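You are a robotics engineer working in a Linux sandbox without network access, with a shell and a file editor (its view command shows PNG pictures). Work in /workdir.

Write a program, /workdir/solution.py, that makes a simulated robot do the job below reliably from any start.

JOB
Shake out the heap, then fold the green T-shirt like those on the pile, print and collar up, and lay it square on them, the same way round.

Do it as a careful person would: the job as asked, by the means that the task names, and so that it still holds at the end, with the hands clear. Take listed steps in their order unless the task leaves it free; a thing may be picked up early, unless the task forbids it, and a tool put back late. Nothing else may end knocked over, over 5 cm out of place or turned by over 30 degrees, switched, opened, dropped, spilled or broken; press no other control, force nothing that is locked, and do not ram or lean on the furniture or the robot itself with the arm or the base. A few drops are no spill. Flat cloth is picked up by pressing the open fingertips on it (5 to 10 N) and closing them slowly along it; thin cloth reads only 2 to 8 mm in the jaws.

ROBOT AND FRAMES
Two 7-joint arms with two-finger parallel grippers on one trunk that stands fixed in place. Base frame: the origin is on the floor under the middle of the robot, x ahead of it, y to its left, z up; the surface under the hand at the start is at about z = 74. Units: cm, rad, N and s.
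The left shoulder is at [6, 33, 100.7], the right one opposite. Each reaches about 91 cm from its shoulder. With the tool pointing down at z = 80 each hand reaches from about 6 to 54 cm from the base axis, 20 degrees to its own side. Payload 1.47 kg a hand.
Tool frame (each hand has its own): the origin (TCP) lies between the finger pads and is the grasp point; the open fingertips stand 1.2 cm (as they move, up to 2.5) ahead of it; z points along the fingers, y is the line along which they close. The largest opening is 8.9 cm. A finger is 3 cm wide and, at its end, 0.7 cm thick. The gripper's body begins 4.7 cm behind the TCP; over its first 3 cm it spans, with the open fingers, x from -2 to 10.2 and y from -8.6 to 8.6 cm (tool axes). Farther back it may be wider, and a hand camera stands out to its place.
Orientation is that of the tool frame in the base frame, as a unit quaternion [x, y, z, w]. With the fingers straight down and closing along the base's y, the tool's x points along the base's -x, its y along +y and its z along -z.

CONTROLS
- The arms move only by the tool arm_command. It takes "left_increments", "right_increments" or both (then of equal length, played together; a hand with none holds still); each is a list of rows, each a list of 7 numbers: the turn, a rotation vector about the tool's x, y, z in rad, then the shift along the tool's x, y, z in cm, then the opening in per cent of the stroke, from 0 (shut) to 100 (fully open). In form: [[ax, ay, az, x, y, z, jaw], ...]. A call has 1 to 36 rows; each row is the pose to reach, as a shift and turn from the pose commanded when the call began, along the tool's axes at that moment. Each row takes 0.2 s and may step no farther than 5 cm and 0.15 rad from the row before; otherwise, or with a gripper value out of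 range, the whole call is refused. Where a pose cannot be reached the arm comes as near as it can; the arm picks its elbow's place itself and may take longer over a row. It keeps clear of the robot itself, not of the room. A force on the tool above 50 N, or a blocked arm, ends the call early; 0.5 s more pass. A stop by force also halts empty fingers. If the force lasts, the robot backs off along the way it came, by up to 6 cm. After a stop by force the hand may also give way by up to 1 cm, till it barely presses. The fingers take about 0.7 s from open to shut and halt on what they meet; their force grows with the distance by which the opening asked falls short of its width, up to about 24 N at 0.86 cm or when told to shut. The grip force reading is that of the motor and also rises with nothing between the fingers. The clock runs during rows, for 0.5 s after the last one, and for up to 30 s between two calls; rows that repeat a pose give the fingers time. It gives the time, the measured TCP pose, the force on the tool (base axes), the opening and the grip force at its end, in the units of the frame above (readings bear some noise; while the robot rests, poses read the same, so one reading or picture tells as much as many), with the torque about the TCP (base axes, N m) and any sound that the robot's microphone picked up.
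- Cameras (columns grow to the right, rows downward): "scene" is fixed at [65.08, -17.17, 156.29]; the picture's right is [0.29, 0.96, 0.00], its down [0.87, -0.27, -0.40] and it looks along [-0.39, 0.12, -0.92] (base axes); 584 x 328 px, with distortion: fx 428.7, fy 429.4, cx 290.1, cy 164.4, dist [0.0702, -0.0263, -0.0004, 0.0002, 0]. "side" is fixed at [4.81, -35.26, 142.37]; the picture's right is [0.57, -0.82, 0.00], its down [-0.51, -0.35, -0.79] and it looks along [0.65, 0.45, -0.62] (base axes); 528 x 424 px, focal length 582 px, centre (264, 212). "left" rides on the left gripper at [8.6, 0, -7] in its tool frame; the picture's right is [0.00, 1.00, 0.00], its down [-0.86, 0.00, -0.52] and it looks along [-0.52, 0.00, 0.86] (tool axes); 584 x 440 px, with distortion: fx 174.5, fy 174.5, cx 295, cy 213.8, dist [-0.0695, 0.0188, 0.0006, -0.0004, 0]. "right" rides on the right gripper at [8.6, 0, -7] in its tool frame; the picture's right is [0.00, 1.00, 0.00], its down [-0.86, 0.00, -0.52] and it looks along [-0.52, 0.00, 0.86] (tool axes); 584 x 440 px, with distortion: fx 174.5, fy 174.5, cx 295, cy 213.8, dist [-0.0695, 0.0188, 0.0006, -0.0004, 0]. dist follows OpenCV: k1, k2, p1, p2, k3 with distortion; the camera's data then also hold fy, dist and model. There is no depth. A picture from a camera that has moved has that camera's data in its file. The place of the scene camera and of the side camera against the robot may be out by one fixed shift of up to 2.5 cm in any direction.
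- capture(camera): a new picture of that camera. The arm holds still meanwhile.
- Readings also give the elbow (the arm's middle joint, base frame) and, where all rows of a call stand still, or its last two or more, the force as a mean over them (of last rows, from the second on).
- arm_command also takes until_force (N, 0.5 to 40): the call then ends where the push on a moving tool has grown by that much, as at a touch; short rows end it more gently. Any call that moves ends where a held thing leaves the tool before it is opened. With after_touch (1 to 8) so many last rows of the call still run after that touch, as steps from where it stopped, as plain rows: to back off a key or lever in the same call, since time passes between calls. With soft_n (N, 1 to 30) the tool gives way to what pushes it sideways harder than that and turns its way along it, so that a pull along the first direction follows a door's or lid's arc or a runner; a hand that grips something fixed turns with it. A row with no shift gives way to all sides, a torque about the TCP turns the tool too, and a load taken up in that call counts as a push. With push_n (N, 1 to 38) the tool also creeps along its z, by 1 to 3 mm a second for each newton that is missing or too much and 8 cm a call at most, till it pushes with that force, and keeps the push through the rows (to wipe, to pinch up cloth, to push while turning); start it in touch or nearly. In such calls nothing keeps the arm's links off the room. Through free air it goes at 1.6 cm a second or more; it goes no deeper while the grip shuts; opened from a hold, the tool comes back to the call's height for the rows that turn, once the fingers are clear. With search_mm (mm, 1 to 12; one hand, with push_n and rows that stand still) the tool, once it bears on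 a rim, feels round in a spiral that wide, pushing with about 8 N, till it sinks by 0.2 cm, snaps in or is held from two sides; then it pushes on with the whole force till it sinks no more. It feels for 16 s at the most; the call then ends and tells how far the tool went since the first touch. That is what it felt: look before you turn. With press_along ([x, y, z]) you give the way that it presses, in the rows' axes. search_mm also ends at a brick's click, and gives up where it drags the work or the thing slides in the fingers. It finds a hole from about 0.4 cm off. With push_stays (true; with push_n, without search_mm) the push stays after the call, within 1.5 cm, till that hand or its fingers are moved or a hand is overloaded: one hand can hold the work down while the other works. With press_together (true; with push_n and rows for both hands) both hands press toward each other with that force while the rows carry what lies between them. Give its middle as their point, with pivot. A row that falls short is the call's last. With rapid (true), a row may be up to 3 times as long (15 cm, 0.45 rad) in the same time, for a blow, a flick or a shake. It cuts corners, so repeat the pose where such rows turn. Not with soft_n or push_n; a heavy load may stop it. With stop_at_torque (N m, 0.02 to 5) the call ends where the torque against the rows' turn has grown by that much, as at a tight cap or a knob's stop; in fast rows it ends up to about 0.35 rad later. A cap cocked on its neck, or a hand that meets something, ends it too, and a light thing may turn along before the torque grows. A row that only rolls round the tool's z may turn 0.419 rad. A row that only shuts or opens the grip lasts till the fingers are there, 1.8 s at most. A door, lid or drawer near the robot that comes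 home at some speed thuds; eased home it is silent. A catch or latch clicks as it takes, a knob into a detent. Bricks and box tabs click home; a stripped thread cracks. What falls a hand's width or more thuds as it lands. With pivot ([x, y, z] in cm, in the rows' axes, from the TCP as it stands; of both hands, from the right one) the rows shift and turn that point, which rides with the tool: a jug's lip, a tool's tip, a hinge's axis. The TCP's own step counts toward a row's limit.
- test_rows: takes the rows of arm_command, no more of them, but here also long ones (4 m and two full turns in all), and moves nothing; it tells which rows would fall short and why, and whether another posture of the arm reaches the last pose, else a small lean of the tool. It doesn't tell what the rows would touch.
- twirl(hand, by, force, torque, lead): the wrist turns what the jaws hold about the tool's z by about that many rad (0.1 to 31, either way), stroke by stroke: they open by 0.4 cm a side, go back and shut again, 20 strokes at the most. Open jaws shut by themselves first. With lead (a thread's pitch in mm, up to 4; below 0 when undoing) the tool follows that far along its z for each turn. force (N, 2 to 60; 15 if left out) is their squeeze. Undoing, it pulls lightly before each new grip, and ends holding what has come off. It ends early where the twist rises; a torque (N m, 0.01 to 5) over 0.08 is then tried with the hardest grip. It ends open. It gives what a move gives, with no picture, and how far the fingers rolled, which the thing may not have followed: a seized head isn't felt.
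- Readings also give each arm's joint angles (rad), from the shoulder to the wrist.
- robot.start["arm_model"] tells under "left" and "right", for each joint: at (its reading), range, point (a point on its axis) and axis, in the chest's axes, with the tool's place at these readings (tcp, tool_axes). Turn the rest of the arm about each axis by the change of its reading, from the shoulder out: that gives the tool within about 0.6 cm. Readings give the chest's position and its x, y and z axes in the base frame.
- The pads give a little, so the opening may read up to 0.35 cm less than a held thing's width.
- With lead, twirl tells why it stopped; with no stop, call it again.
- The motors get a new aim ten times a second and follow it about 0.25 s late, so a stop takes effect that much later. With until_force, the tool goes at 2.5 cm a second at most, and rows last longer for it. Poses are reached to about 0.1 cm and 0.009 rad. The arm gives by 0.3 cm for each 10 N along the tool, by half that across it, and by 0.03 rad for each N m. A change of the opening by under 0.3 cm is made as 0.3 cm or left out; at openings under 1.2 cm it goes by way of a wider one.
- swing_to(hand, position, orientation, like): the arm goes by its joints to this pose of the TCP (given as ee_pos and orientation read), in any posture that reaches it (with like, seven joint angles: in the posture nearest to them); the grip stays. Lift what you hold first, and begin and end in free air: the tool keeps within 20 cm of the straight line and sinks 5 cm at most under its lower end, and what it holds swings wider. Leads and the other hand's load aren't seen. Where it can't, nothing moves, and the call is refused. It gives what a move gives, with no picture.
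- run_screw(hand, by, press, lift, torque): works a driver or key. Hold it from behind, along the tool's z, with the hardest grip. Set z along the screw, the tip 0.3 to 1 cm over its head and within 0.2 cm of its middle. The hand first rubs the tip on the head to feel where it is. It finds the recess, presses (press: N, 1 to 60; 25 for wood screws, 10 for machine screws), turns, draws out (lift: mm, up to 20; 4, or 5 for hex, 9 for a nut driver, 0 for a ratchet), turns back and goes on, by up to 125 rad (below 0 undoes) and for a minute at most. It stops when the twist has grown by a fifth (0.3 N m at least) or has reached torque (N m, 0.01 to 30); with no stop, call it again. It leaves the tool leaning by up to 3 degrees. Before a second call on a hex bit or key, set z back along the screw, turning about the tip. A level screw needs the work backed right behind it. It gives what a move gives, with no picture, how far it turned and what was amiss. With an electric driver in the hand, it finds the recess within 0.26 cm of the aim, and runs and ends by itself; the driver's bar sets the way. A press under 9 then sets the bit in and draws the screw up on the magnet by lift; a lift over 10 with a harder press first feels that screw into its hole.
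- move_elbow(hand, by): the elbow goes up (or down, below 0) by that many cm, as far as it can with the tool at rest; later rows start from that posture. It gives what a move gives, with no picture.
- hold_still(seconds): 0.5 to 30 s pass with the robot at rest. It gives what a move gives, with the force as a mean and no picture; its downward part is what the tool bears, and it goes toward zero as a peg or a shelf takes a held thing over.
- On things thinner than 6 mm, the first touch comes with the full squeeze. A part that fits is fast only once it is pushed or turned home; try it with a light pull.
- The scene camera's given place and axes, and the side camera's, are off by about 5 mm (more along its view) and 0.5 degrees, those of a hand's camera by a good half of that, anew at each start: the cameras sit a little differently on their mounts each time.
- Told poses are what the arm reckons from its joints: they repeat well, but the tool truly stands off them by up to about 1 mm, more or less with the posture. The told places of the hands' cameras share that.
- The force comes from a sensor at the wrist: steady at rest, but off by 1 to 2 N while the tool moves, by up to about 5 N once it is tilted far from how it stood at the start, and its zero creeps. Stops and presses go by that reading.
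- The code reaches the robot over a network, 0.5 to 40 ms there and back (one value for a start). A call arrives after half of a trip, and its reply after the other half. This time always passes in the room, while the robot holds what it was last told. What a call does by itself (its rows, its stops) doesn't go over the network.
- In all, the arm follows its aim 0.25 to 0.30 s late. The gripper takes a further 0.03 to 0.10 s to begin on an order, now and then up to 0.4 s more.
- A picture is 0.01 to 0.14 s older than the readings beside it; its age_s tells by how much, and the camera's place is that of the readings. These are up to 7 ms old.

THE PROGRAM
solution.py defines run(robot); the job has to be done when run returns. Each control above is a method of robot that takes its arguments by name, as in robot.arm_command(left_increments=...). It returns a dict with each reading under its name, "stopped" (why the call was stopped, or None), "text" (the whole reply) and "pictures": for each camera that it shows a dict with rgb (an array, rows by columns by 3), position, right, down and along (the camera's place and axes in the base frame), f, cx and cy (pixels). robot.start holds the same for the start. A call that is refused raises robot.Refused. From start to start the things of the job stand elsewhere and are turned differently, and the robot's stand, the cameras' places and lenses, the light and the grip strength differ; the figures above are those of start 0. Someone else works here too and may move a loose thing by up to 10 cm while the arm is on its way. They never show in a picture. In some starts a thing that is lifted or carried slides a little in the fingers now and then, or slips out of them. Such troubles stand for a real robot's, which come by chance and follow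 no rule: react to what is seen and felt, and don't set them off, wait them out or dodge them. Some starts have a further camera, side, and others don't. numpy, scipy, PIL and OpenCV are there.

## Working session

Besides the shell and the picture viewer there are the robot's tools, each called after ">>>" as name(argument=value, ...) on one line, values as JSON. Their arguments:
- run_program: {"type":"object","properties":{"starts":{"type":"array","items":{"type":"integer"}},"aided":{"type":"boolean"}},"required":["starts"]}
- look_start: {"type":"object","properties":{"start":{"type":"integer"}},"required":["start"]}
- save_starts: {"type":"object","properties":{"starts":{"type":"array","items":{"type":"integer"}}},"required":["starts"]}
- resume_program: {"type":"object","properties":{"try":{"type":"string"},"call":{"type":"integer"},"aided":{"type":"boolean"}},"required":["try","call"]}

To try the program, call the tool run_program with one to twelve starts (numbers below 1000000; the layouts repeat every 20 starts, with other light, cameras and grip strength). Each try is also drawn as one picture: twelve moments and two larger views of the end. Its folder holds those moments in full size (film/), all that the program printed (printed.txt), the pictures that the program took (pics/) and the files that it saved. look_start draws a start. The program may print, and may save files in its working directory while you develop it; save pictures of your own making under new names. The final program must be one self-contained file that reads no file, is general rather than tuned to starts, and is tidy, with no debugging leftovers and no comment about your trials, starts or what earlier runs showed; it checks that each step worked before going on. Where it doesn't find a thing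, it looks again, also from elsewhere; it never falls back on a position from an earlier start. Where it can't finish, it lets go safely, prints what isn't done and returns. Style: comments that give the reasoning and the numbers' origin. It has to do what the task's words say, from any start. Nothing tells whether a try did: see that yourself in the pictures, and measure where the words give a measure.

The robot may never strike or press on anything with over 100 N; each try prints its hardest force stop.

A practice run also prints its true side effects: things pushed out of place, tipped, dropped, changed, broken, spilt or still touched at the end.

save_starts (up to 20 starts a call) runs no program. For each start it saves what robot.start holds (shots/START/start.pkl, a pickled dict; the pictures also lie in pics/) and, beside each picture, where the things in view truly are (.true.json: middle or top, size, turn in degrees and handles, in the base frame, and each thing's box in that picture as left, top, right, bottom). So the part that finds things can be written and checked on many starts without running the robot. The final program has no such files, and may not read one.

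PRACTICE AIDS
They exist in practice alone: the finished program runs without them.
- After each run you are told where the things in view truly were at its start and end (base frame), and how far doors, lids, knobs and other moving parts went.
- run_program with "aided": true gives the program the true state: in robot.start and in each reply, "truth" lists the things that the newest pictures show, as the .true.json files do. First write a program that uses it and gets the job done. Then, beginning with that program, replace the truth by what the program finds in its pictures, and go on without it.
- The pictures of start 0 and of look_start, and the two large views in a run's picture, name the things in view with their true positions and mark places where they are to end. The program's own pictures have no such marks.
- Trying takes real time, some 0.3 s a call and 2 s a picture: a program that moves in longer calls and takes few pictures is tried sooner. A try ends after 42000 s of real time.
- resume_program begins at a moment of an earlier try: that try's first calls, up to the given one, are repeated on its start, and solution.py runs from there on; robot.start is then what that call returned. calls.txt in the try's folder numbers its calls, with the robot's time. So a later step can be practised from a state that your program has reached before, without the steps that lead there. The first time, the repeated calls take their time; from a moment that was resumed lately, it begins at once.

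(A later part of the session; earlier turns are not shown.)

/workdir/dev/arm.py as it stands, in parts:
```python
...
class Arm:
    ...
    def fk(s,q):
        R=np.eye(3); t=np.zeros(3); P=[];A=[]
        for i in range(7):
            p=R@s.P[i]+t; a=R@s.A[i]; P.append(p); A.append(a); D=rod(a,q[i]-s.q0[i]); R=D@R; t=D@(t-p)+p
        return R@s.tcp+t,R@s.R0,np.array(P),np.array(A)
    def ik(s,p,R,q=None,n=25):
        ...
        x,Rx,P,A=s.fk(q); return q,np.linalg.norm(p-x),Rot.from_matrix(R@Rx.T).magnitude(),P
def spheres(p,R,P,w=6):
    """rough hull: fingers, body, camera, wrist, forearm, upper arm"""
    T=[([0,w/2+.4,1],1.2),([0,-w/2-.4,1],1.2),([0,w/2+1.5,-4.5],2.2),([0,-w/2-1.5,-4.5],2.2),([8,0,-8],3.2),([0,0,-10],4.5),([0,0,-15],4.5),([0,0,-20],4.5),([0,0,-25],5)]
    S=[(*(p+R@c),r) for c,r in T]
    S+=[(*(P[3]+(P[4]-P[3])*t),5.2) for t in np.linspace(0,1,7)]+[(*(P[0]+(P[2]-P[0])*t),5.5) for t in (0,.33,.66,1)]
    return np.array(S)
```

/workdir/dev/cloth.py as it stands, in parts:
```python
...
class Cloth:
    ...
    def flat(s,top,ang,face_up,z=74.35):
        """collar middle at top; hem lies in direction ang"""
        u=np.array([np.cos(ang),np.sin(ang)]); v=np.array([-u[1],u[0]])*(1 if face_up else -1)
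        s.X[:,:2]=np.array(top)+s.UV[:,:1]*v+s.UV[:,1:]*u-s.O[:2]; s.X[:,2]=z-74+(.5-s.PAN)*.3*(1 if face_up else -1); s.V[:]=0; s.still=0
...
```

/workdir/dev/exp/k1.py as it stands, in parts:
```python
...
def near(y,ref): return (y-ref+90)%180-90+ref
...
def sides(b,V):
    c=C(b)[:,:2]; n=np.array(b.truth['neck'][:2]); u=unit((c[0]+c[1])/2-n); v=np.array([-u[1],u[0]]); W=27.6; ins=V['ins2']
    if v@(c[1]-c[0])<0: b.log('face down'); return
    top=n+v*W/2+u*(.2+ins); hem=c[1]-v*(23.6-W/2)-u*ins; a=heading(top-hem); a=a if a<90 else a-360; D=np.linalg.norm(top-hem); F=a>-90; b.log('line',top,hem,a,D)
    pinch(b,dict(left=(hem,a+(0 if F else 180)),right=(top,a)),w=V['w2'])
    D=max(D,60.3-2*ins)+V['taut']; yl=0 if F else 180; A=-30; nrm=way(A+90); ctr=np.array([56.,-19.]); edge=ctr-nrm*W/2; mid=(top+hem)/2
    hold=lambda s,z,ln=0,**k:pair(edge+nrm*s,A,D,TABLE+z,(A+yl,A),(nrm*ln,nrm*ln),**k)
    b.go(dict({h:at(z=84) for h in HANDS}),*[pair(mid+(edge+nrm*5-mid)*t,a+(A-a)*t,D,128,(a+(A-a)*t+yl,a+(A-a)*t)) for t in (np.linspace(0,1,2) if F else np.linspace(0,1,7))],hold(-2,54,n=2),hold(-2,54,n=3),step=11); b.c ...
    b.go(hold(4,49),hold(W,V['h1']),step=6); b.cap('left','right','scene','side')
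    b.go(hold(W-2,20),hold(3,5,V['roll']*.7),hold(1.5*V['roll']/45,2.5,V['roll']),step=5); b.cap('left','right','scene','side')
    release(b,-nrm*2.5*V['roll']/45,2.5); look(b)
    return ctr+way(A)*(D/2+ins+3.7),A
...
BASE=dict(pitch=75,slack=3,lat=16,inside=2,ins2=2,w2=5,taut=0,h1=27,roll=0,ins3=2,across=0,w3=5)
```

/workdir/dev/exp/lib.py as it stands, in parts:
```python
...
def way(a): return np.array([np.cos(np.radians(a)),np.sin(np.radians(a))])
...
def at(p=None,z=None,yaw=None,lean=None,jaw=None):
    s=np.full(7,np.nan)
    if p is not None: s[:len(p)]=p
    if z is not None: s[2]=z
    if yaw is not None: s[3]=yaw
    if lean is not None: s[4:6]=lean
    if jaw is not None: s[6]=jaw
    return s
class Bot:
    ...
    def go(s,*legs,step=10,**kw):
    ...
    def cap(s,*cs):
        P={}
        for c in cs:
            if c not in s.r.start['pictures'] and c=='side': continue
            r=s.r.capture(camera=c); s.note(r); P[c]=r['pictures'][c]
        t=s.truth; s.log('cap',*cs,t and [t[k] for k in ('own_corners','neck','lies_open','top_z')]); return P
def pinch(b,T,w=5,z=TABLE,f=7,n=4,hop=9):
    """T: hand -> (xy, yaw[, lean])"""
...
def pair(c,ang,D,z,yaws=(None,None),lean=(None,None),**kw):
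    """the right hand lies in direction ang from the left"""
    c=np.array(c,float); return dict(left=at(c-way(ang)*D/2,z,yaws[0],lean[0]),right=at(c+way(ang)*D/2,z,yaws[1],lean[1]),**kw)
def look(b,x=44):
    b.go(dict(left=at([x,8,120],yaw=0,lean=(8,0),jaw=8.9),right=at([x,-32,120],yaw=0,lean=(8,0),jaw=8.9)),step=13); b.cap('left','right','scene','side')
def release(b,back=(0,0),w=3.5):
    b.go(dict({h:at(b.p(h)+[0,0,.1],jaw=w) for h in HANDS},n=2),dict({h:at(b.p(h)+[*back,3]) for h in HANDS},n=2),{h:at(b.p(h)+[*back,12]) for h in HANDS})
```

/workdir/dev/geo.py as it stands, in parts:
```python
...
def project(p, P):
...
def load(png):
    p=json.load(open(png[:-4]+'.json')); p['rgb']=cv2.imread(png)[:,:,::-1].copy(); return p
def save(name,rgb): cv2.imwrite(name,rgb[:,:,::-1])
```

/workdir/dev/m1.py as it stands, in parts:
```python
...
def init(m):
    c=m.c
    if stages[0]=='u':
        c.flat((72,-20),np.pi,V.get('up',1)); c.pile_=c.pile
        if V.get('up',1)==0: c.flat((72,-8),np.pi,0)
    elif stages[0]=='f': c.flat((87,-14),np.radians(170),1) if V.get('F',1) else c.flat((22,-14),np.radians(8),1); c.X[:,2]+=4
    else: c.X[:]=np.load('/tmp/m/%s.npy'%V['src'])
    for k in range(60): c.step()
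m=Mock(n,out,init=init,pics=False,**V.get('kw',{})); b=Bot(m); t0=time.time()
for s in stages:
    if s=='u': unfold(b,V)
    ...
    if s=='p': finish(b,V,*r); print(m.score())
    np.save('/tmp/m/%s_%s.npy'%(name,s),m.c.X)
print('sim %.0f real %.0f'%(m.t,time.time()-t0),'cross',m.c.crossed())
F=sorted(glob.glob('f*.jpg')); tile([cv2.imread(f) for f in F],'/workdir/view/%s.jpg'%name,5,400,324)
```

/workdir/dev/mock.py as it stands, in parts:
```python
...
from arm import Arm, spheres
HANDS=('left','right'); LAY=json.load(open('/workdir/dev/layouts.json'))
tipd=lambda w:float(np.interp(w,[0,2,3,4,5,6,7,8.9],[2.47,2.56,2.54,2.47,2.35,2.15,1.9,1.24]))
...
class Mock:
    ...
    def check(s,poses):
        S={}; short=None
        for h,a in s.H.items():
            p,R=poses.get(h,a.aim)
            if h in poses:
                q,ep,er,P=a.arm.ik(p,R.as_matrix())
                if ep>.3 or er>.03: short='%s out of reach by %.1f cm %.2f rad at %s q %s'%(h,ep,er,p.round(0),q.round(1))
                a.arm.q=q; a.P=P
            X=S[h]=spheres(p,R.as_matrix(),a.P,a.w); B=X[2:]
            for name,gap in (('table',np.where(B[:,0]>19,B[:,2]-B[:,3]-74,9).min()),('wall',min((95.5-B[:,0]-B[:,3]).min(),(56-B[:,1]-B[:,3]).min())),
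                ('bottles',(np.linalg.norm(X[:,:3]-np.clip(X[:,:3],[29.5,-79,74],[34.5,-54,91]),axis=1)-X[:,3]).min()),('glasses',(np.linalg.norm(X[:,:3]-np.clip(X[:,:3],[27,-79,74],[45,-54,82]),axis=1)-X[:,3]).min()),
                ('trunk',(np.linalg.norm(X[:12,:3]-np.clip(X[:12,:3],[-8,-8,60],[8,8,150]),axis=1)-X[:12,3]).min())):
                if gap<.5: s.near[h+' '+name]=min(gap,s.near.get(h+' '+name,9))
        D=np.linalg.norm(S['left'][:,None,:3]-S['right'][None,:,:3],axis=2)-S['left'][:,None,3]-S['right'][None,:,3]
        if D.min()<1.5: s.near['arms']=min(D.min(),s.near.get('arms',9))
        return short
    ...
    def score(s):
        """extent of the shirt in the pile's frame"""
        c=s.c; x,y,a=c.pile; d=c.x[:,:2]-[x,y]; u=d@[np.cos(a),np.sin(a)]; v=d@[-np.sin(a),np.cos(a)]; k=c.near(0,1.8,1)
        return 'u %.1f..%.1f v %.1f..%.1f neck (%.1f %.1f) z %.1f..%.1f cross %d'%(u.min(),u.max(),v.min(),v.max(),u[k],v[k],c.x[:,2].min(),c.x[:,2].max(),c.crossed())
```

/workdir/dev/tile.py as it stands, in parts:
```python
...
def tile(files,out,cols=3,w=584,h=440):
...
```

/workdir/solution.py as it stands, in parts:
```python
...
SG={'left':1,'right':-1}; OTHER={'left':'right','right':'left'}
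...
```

View /workdir/view/b.jpg

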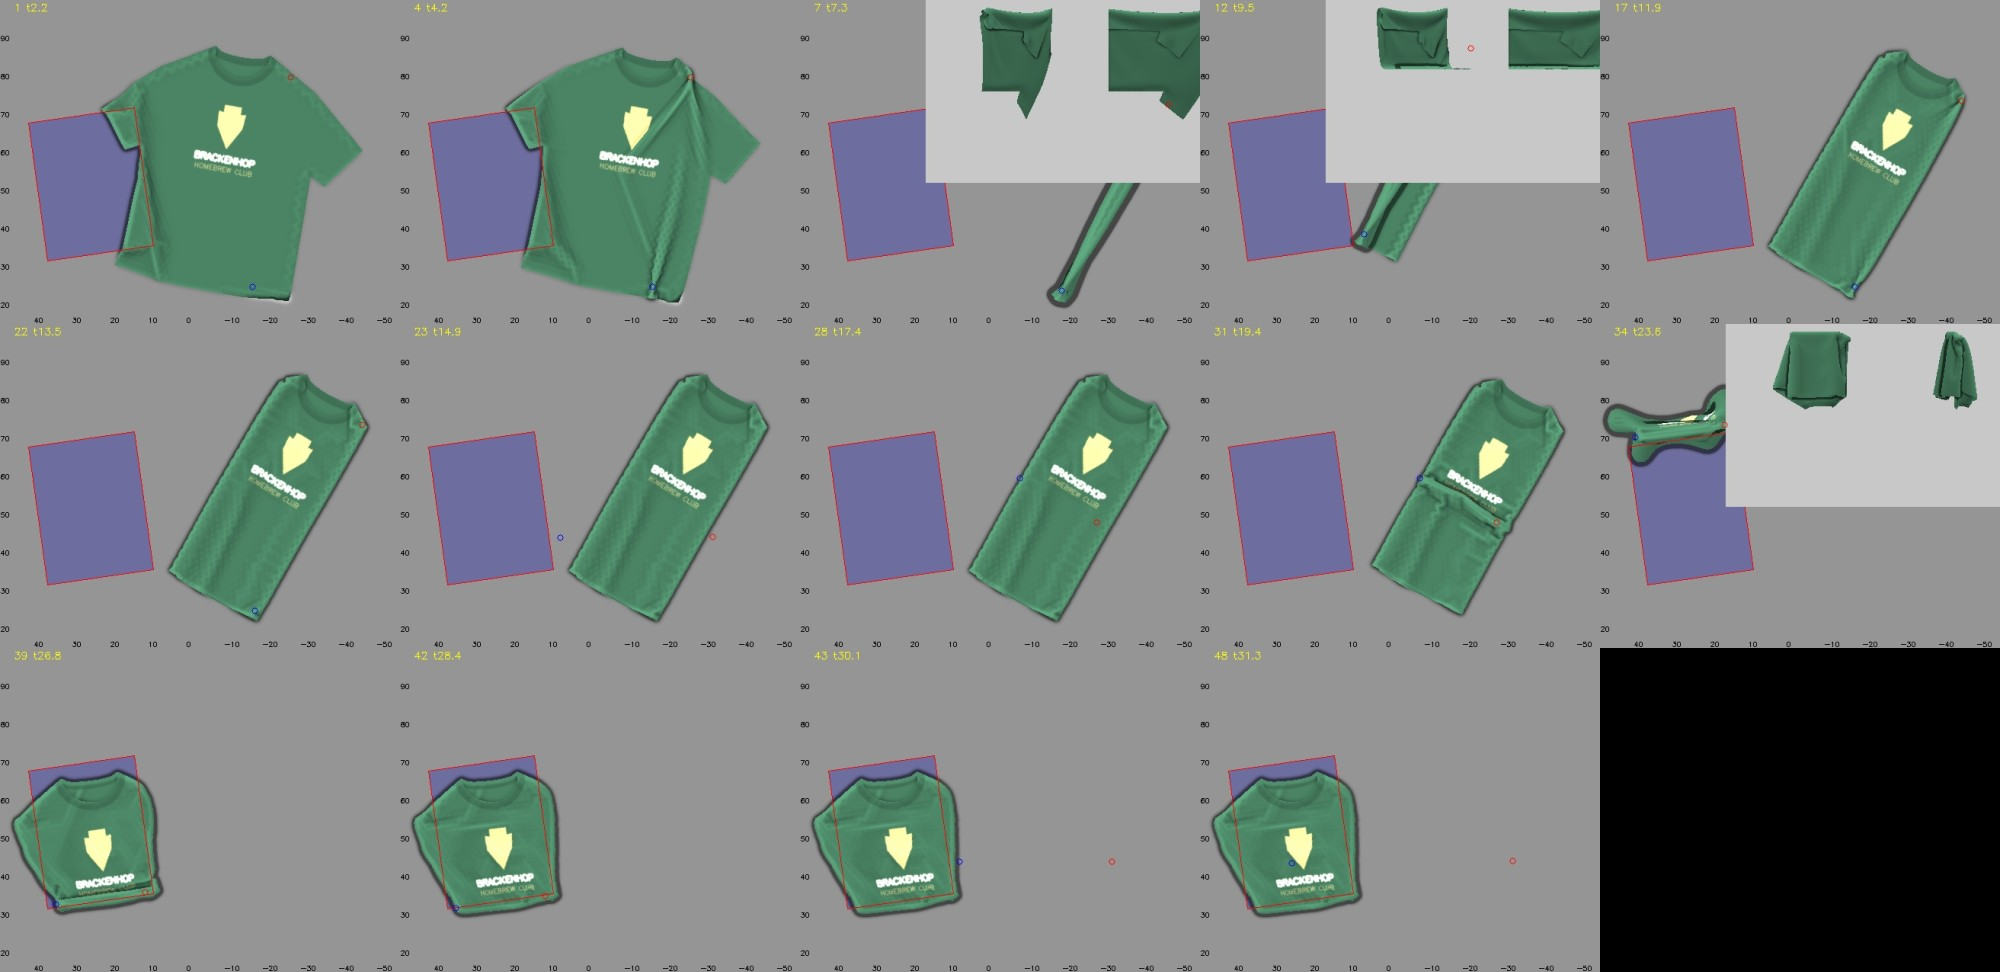

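View /workdir/view/a.jpg

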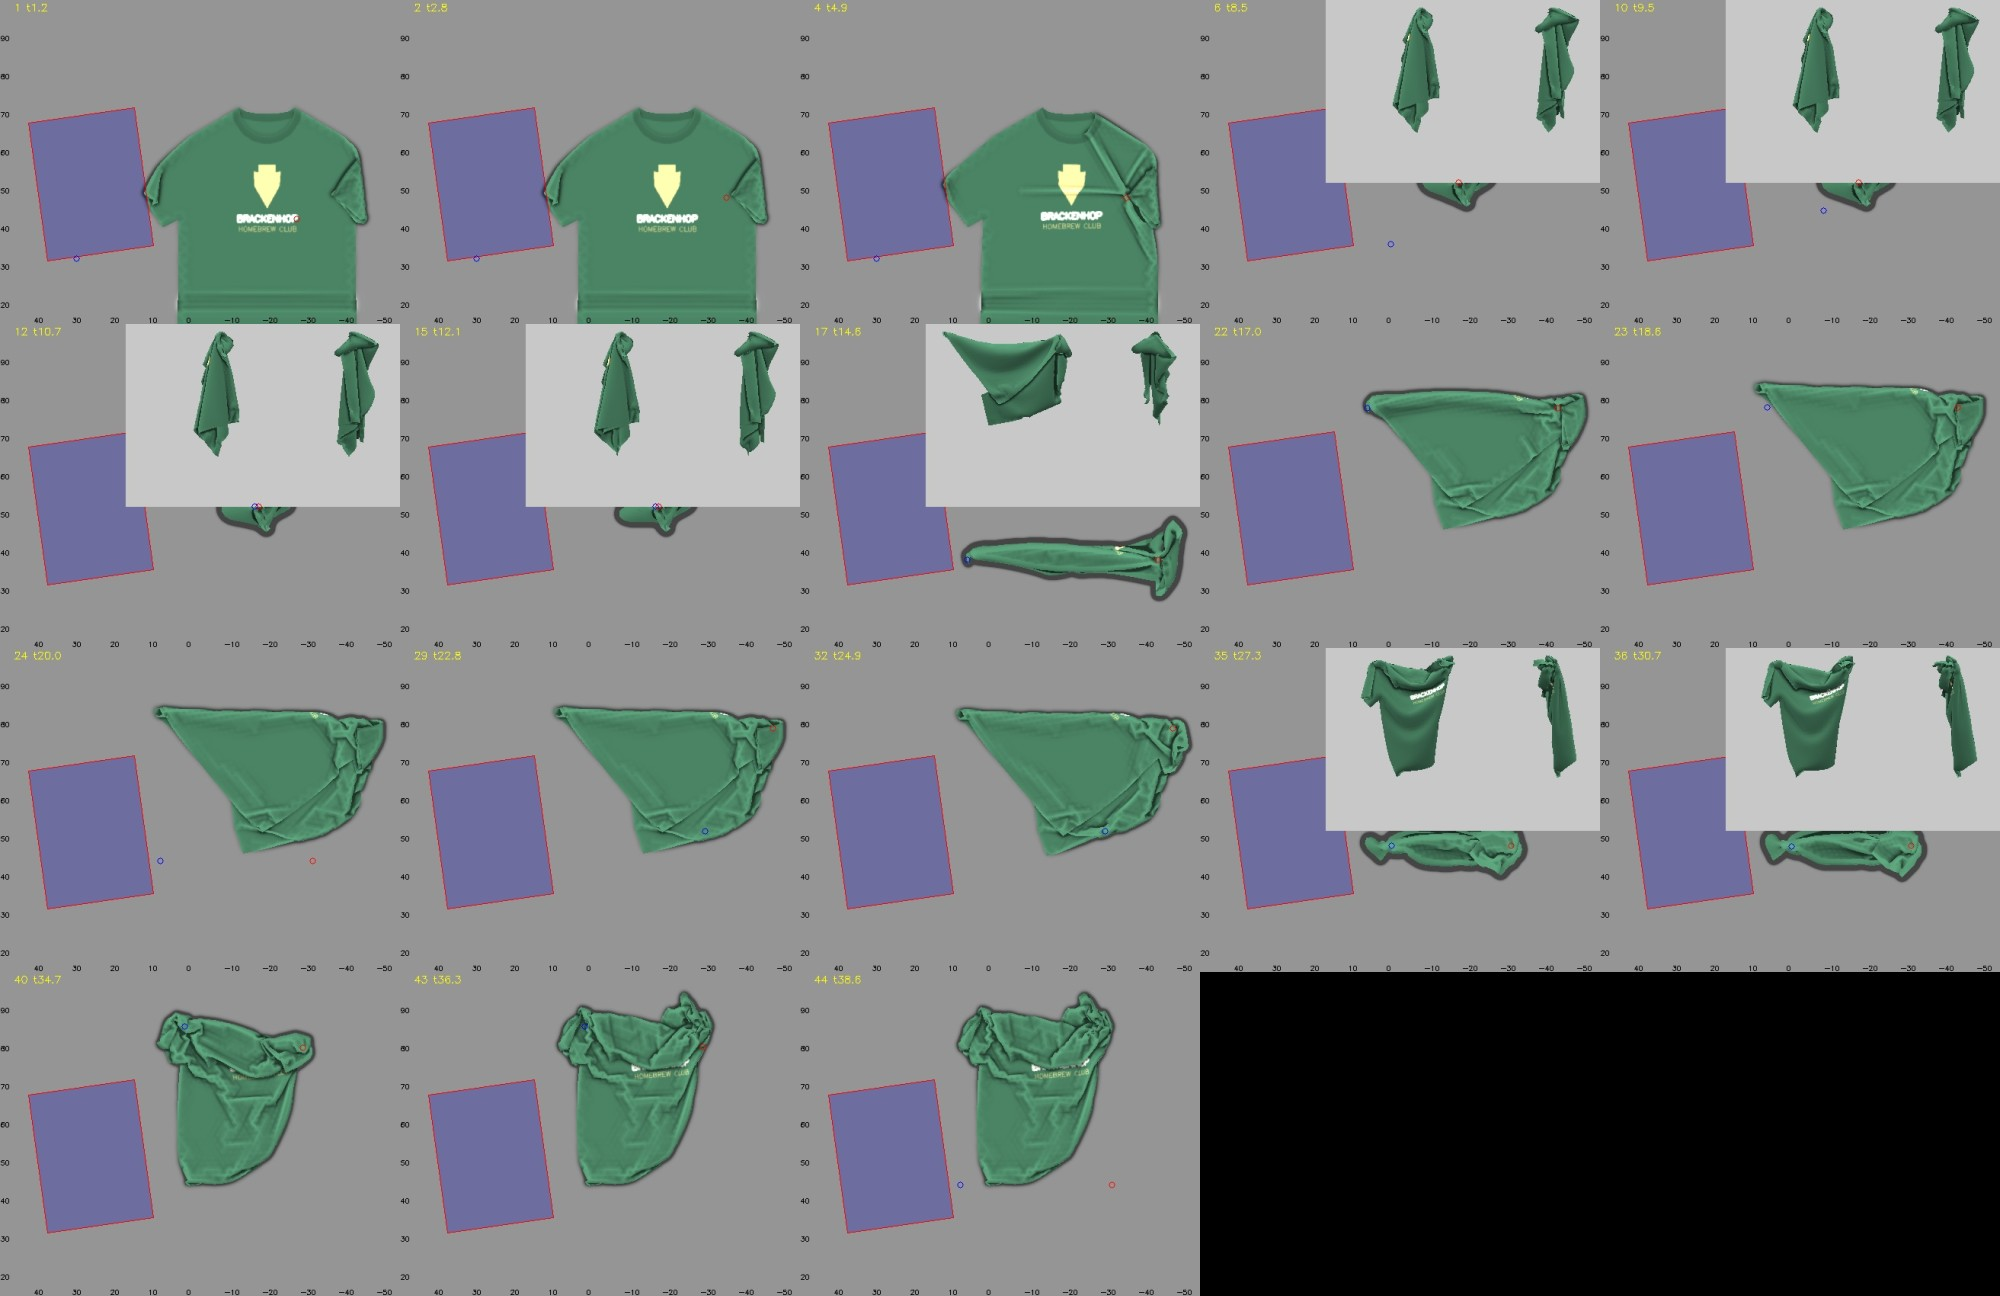

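```bash
cd /workdir/dev; cat >> exp/k1.py <<'EOF'
def finish_b(b,V,top,A):
    u=way(A); nrm=way(A+90); P=b.pile; pc=np.array(P['centre'][:2]); B=P['yaw']+90; e=way(B); Lt=36.; dep=4.5; m=top-u*dep; D=21.5
    yaws=lambda a:(a+65,a-65); lean=lambda a:(way(a-90)*8,way(a+90)*12)
    pinch(b,{h:(m+SG[h]*nrm*D/2,yaws(A)[i],lean(A)[i]) for i,h in enumerate(HANDS)},w=6)
    hold=lambda c,a,z,**kw:pair(c,a-90,D,z,yaws(a),lean(a),**kw); fold=pc-e*Lt/2
    b.go(hold(m-u*20,A,110),hold(m-u*35,A,139),hold(fold+e*31,B,140,ease=True),hold(fold+e*31,B,140,n=2),step=9); b.cap('scene','side','left','right')
    b.go(hold(fold+e*25,B,135),hold(fold-e*3,B,78+Lt-dep),step=6); b.cap('scene','side')
    b.go(hold(fold+e*(Lt-dep-4),B,84),hold(fold+e*(Lt-dep),B,81),step=5); b.cap('scene','side')
    release(b,e*1,3); look(b); b.go(dict(left=at([*(pc-[8,0]),108]))); b.cap('left')
def tuck(b,V,top,A):
    u=way(A); nrm=way(A+90); Lt=36.; m=top-u*(Lt+V['dl']); D=27.6-2*V['ins3']; k=V['across']
    yaws=(A,A) if k else (A+90,A-90); lean=((0,0),(0,0)) if k else (way(A-90)*12,way(A+90)*12)
    pinch(b,{h:(m+SG[h]*nrm*D/2,yaws[i],lean[i]) for i,h in enumerate(HANDS)},w=V['w3'])
    hold=lambda s,z,**kw:pair(m+u*s,A-90,D,TABLE+z,yaws,lean,**kw); H=V['H']
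    b.go(hold(H*.3,H*.55),hold(H-6,H-1),hold(H-9,H),hold(2,7),hold(-3,3),step=5); b.cap('scene','side','left')
    release(b,-u*1,3); look(b)
    return m-u*3+u*Lt/2,A
def drag(b,V,c,A):
    P=b.pile; pc=np.array(P['centre'][:2]); B=P['yaw']+90; ins=2.; D=25.; sh=-3
    ln=lambda a:dict(left=(0,0),right=way(a+90)*V['rl']); spot=lambda c,a,h:c+way(a+90)*(13.8-ins)+way(a)*(sh+SG[h]*D/2); yaw=lambda a,h:a+V['dy'][h=='right']
    pinch(b,{h:(spot(c,A,h),yaw(A,h),ln(A)[h]) for h in HANDS},w=V['w4'])
    hold=lambda c,a,z,k=1,**kw:dict({h:at(spot(c,a,h),z,yaw(a,h),np.array(ln(a)[h])*k) for h in HANDS},**kw)
    b.go(hold(c,A,79),hold(c+way(A+90)*3,A,83),hold(pc-way(B+90)*22,B,84),hold(pc-way(B+90)*5,B,82),hold(pc,B,80.5),step=3.5); b.cap('scene','side','left')
    release(b,way(B+90)*.5,3); look(b); b.go(dict(left=at([*(pc-[8,0]),108]))); b.cap('left')
BASE.update(dl=.5,H=29,rl=0,dy=(0,0),w4=5)
EOF
python3 - <<'EOF'
s=open('m1.py').read()
s=s.replace("""        c.flat((72,-20),np.pi,V.get('up',1)); c.pile_=c.pile
        if V.get('up',1)==0: c.flat((72,-8),np.pi,0)
""","""        c.flat((85,-8),np.pi,1) if V.get('up',1) else c.flat((85,-28),np.pi,0)
        c.X[:,2]+=4
""")
s=s.replace("else: c.X[:]=np.load('/tmp/m/%s.npy'%V['src'])","else: c.X[:]=np.load('/tmp/m/%s.npy'%V['src'])")
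s=s.replace("for s in stages:","r=pickle.load(open('/tmp/m/%s.pkl'%V['src'],'rb')) if 'src' in V else None\nfor s in stages:")
s=s.replace("    np.save(","    if s=='b': finish_b(b,V,*r); print(m.score())\n    if s=='t': r=tuck(b,V,*r)\n    if s=='d': drag(b,V,*r); print(m.score())\n    pickle.dump(r,open('/tmp/m/%s_%s.pkl'%(name,s),'wb')); np.save(")
s=s.replace("F=sorted(glob.glob('f*.jpg'));","F=sorted(glob.glob('f*.jpg')); F=[F[i] for i in V['show']] if 'show' in V else F;")
open('m1.py','w').write(s)
EOF
(python3 m1.py a 0 us "show=(3,6,9,12,13,14,15,16,-2,-1)" > /tmp/a 2>&1 &  python3 m1.py b 0 ftd "show=range(8,20)"> /tmp/b 2>&1; python3 m1.py c 0 b "src='b_f'" > /tmp/c 2>&1; wait); cat /tmp/a /tmp/b /tmp/c; python3 -c "
import cv2,numpy as np
cv2.imwrite('/workdir/view/t.jpg',np.vstack([cv2.imread('/workdir/view/%s.jpg'%k) for k in 'bc']))"
```

```text
   !! t1.2 near left wall -1.6
   !! t3.0 near left wall -1.6
   grip (3.6, 'right', 'table', 10, [33.4, 20.9], 4.4)
   !! t5.1 near left wall -1.6
   !! t5.1 near right bottles 0.2
   !! t8.3 near left wall -10.1
   !! t9.5 near left wall -6.0
   grip (11.1, 'left', 'air', 9, [-21.9, 63.4], 3.1)
   !! t14.8 near left wall -8.8
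   !! t21.2 left out of reach by 5.2 cm 0.16 rad at [ 40. -14.  85.] q [ 3.1 -1.4 -1.4  1.6 -1.5  1.7  0.5]
   !! t22.6 left out of reach by 4.6 cm 0.14 rad at [ 40. -14.  77.] q [ 3.1 -1.6 -1.5  1.6 -1.6  1.7  0.5]
   grip (23.2, 'left', 'table', 15, [-16.0, 7.8], 4.8)
   grip (23.2, 'right', 'table', 12, [15.5, 7.0], 4.2)
   !! t24.7 left out of reach by 5.5 cm 0.17 rad at [ 40. -14.  84.] q [ 3.1 -1.1 -1.8  1.6 -1.1  1.3  0.4]
   !! t33.5 left out of reach by 3.2 cm 0.05 rad at [86.  2. 78.] q [ 3.1 -1.7 -1.8  0.7 -1.9  0.6 -0.8]
   !! t34.3 left out of reach by 3.1 cm 0.04 rad at [86.  2. 78.] q [ 3.1 -1.7 -1.7  0.7 -1.9  0.6 -0.8]
sim 38 real 91 cross 157
   grip (2.8, 'left', 'table', 18, [13.7, 60.9], 4.8)
   grip (2.8, 'right', 'table', 13, [13.3, 5.0], 5.3)
   !! t10.9 left out of reach by 4.5 cm 0.13 rad at [ 26. -14.  79.] q [ 3.1 -1.3 -1.6  2.  -1.4  1.4 -1.7]
   !! t11.9 near right bottles -0.5
   !! t11.9 left out of reach by 8.1 cm 0.19 rad at [ 25. -17.  77.] q [ 3.1 -1.4 -1.7  2.  -1.4  1.4 -1.6]
   !! t13.5 near right bottles -0.4
   grip (18.0, 'left', 'table', 24, [-14.4, 35.8], 6.5)
   grip (18.0, 'right', 'table', 38, [14.1, 35.8], 12.8)
   !! t27.8 left out of reach by 1.9 cm 0.02 rad at [ 80. -19.  86.] q [ 0.6  1.4  0.   0.5 -0.1  0.3 -3. ]
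   !! t29.3 near arms -6.4
   !! t29.3 near left table -0.1
   !! t29.3 left out of reach by 3.8 cm 0.00 rad at [ 80. -19.  78.] q [ 0.6  1.4 -0.   0.7 -0.   0.2 -3.1]
   grip (29.9, 'left', 'table', 11, [-11.7, 3.8], 5.6)
   grip (29.9, 'right', 'table', 55, [-16.3, 39.2], 17.6)
   !! t31.3 near left table -0.1
   !! t31.3 near arms -5.6
   !! t31.3 left out of reach by 4.0 cm 0.00 rad at [ 81. -20.  79.] q [ 0.6  1.6 -0.   0.4 -0.   0.3 -3.1]
   !! t36.3 near arms -7.3
   !! t36.3 right out of reach by 25.5 cm 0.41 rad at [35. 36. 81.] q [ 3.1 -1.5 -1.7  1.6 -1.6  1.3 -1.4]
   !! t37.9 near left wall 0.2
   !! t37.9 right out of reach by 22.3 cm 0.60 rad at [36. 25. 97.] q [ 3.1 -1.1 -1.5  1.3 -1.2  1.5 -1.4]
   !! t41.0 near left wall -7.1
u -21.5..11.8 v -16.8..14.9 neck (10.5 2.4) z 75.3..85.4 cross 2031
sim 41 real 119 cross 2031
Traceback (most recent call last):
  File "/workdir/dev/m1.py", line 27, in <module>
    F=sorted(glob.glob('f*.jpg')); F=[F[i] for i in V['show']] if 'show' in V else F; tile([cv2.imread(f) for f in F],'/workdir/view/%s.jpg'%name,5,400,324)
                                      ~^^^
IndexError: list index out of range
   !! t1.2 left out of reach by 1.7 cm 0.01 rad at [ 80. -19.  87.] q [ 0.5  1.3  0.2  0.6  0.   0.2 -2.1]
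   !! t2.7 left digs in by 1.5
   !! t2.8 near right bottles -0.5
   !! t2.8 near left table -0.0
   !! t2.8 left out of reach by 10.6 cm 0.04 rad at [ 86. -23.  77.] q [ 0.6  1.6  0.2  0.3  0.   0.4 -2.1]
   grip (3.4, 'right', 'table', 21, [8.9, 3.7], 12.2)
   !! t4.8 near left table -0.0
   !! t4.8 near right bottles -0.5
   !! t4.8 left out of reach by 6.1 cm 0.02 rad at [ 83. -21.  83.] q [ 0.5  1.4  0.2  0.6  0.   0.2 -2.1]
   !! t9.3 right out of reach by 8.4 cm 0.16 rad at [ 63.  17. 138.] q [ 3.1 -0.7 -1.8  0.9 -1.   0.6 -1. ]
   !! t11.7 near left wall -10.0
   !! t11.7 left out of reach by 23.1 cm 0.52 rad at [ 33.  34. 106.] q [-0.7  0.9 -1.  -0.1  1.6  2.7 -1.9]
   !! t14.1 near left wall -10.6
   !! t14.1 right out of reach by 13.3 cm 0.25 rad at [66. 17. 81.] q [ 3.1 -1.4 -1.8  1.1 -1.3  1.  -1. ]
   !! t15.7 right out of reach by 8.1 cm 0.20 rad at [64.  9. 97.] q [ 3.1 -1.3 -1.4  1.  -1.4  1.6 -1.2]
   !! t17.5 left out of reach by 9.8 cm 0.25 rad at [ 44.  14. 116.] q [ 0.2  0.7 -1.4 -0.1  1.6  2.5 -2.6]
u -16.1..15.0 v -28.7..3.8 neck (6.8 -7.9) z 74.1..84.6 cross 271
sim 19 real 54 cross 271
```

```bash
cd /workdir/dev; python3 - <<'EOF'
s=open('arm.py').read()
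a=s.index("    def ik("); b=s.index("def spheres")
s=s[:a]+'''    def ik(s,p,R,q=None,n=30):
        q=(s.q if q is None else q).copy(); q[0]+=q[2]*np.cos(q[1]); q[2]=0; keep=[0,1,3,4,5,6]; lim=s.lim.copy(); lim[4]=lim[6]=-9,9; lim[3,0]=.42
        for it in range(n):
            x,Rx,P,A=s.fk(q); e=np.r_[(p-x)/30,Rot.from_matrix(R@Rx.T).as_rotvec()]
            if np.abs(e).max()<3e-4: break
            J=np.vstack([np.cross(A,x-P).T/30,A.T])[:,keep]; d=J.T@np.linalg.solve(J@J.T+1e-4*np.eye(6),e)
            q[keep]+=d*min(1,.3/np.abs(d).max()); q=np.clip(q,lim[:,0],lim[:,1])
        x,Rx,P,A=s.fk(q); return q,np.linalg.norm(p-x),Rot.from_matrix(R@Rx.T).magnitude(),P
'''+s[b:]
open('arm.py','w').write(s)
s=open('mock.py').read()
s=s.replace("                a.arm.q=q; a.P=P","                a.arm.q=q; a.P=P\n                if max(abs(q[4]),abs(q[6]))>3.05: s.near[h+' j5/j7 limit']=min(3.05-max(abs(q[4]),abs(q[6])),s.near.get(h+' j5/j7 limit',0))")
open('mock.py','w').write(s)
s=open('exp/k1.py').read()
s=s.replace("hold(2,7),hold(-3,3),step=5)","hold(2,7),hold(-V['pull'],3),step=5)").replace("return m-u*3+u*Lt/2,A","return m-u*V['pull']+u*Lt/2,A").replace("BASE.update(","BASE.update(pull=16,")
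s=s.replace("ctr=np.array([56.,-19.])","ctr=np.array([57.,-17.])").replace("A=-30;","A=-25;")
open('exp/k1.py','w').write(s)
s=open('m1.py').read()
s=s.replace("F=[F[i] for i in V['show']] if","F=[F[i] for i in V['show'] if i<len(F)] if")
open('m1.py','w').write(s)
EOF
python3 m1.py b 0 ftd "show=range(8,20),rl=15"
```

```text
   grip (2.8, 'left', 'table', 18, [13.7, 60.9], 4.8)
   grip (2.8, 'right', 'table', 13, [13.3, 5.0], 5.3)
   !! t14.7 near right j5/j7 limit -0.1
   grip (17.8, 'left', 'table', 25, [-14.7, 36.1], 5.5)
   grip (17.8, 'right', 'table', 36, [14.3, 35.8], 12.8)
   !! t27.0 near right j5/j7 limit -0.1
   !! t29.3 near arms 0.9
   grip (29.9, 'left', 'table', 11, [-12.4, 4.4], 4.8)
   grip (29.9, 'right', 'table', 44, [-15.9, 36.6], 14.8)
   !! t31.3 near arms 1.0
   !! t35.5 near arms -0.7
   !! t35.5 near left j5/j7 limit -0.1
   !! t37.1 near left j5/j7 limit -0.1
   !! t37.1 near arms -0.3
   !! t38.9 near left j5/j7 limit -0.0
   !! t38.9 near right j5/j7 limit -0.1
u -24.0..11.0 v -24.7..11.7 neck (9.7 -4.5) z 74.1..82.3 cross 701
sim 40 real 108 cross 701
```

View /workdir/view/b.jpg

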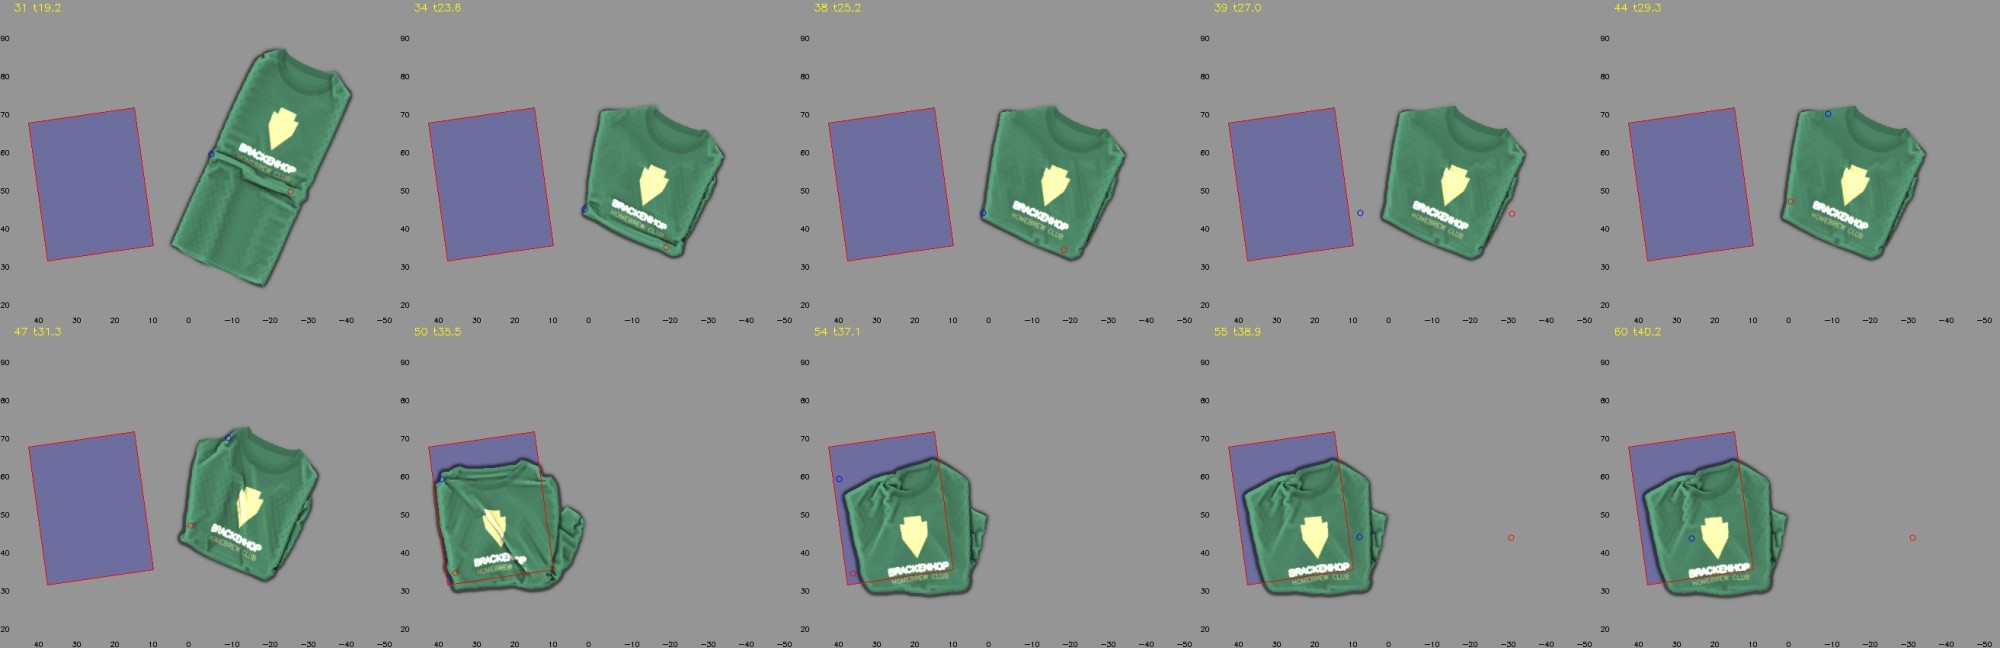

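View /workdir/view/a.jpg

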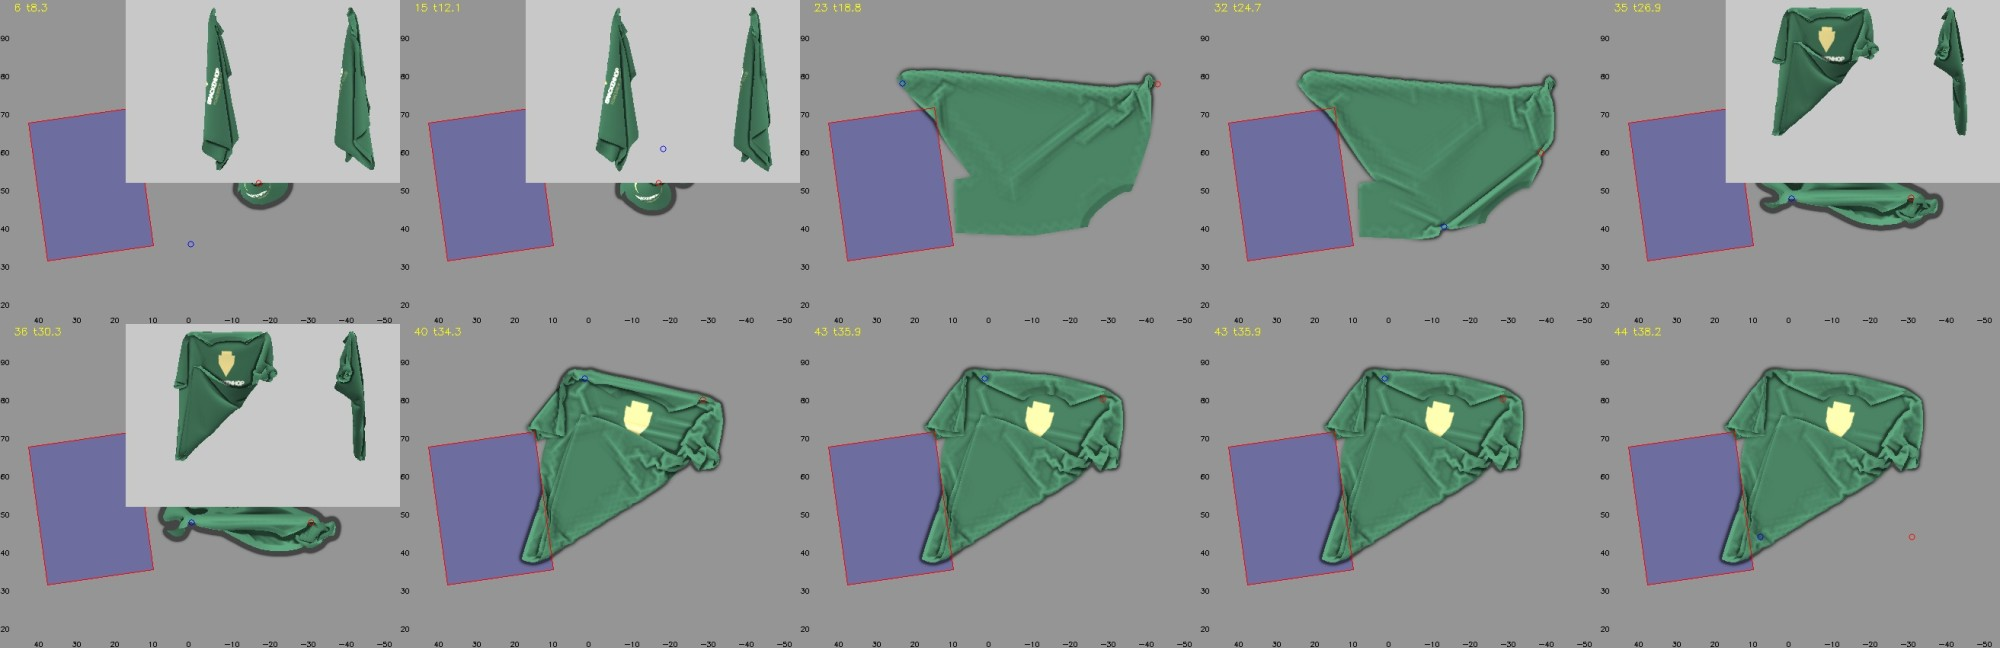

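```bash
cd /workdir; ls runs/004_start5/pics/*.png | sed 's/.*\///' | tr '\n' ' '; python3 - <<'EOF'
import sys,glob; sys.path.insert(0,'dev')
from geo import *
for f in sorted(glob.glob('runs/004_start5/pics/*.png')):
    p=load(f)
    if 'left' in f or 'right' in f: print(f[-13:],np.round(p['position'],1),np.round(p['along'],2))
EOF
```

```text
000_left.png 000_right.png 000_scene.png 000_side.png 006_left.png 007_right.png 009_left.png 010_right.png /000_left.png [ 28.9  11.3 114. ] [ 0.52 -0.   -0.86]
000_right.png [ 34.3 -17.2 113.4] [ 0.52 -0.   -0.86]
/006_left.png [ 58.6  18.6 107. ] [-0.51  0.09 -0.85]
007_right.png [ 58.4 -23.5 107.1] [-0.51 -0.08 -0.86]
/009_left.png [ 49.8  13.4 144.8] [-0.1   0.09 -0.99]
010_right.png [ 49.7 -23.6 144.9] [-0.1  -0.09 -0.99]
```

```bash
cd /workdir; cat > /tmp/pz.py <<'EOF'
import sys,glob,json; sys.path.insert(0,'dev')
from geo import *; from tile import tile
L=json.load(open('dev/layouts.json')); ims=[]
def local(p,c,a,z,s=12):
    U,V=np.meshgrid(22-(np.arange(44*s)+.5)/s,18-(np.arange(36*s)+.5)/s,indexing='ij')
    P=np.stack([c[0]+U*np.cos(a)-V*np.sin(a),c[1]+U*np.sin(a)+V*np.cos(a),U*0+z],-1); uv=project(p,P).astype(np.float32); return cv2.remap(p['rgb'],uv[...,0],uv[...,1],cv2.INTER_CUBIC)
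for n in range(6):
    P=[load(f) for f in sorted(glob.glob('runs/004_start%d/pics/*left.png'%n))]; x,y,a=L[str(n)]; a=np.radians(a+90); sc=[]
    Z=np.arange(75.5,79.5,.1)
    for z in Z:
        A,B=[local(p,(x,y),a,z)[220:460,100:330].astype(np.float32).mean(2) for p in P[:2]]; sc.append(np.corrcoef(A.ravel(),B.ravel())[0,1])
    z=Z[np.argmax(sc)]; print(n,round(z,2),round(max(sc),2))
    if n in(2,5):
      for p in P:
        im=np.clip(local(p,(x,y),a,z)*1.6,0,255).astype(np.uint8)[:,:,::-1].copy(); cv2.rectangle(im,(int((18-14.3)*12),int((22-18.6)*12)),(int((18+14.3)*12),int((22+18.6)*12)),(0,0,255),1)
        for u in range(-20,21,2): cv2.putText(im,'%d'%u,(0,(22-u)*12+3),0,.33,(0,255,255)); cv2.line(im,(22,(22-u)*12),(32,(22-u)*12),(0,255,255))
        ims.append(im)
tile(ims,'view/t.jpg',3,432,528)
EOF
python3 /tmp/pz.py
```

```text
Traceback (most recent call last):
  File "/tmp/pz.py", line 11, in <module>
    A,B=[local(p,(x,y),a,z)[220:460,100:330].astype(np.float32).mean(2) for p in P[:2]]; sc.append(np.corrcoef(A.ravel(),B.ravel())[0,1])
    ^^^
ValueError: not enough values to unpack (expected 2, got 1)
```

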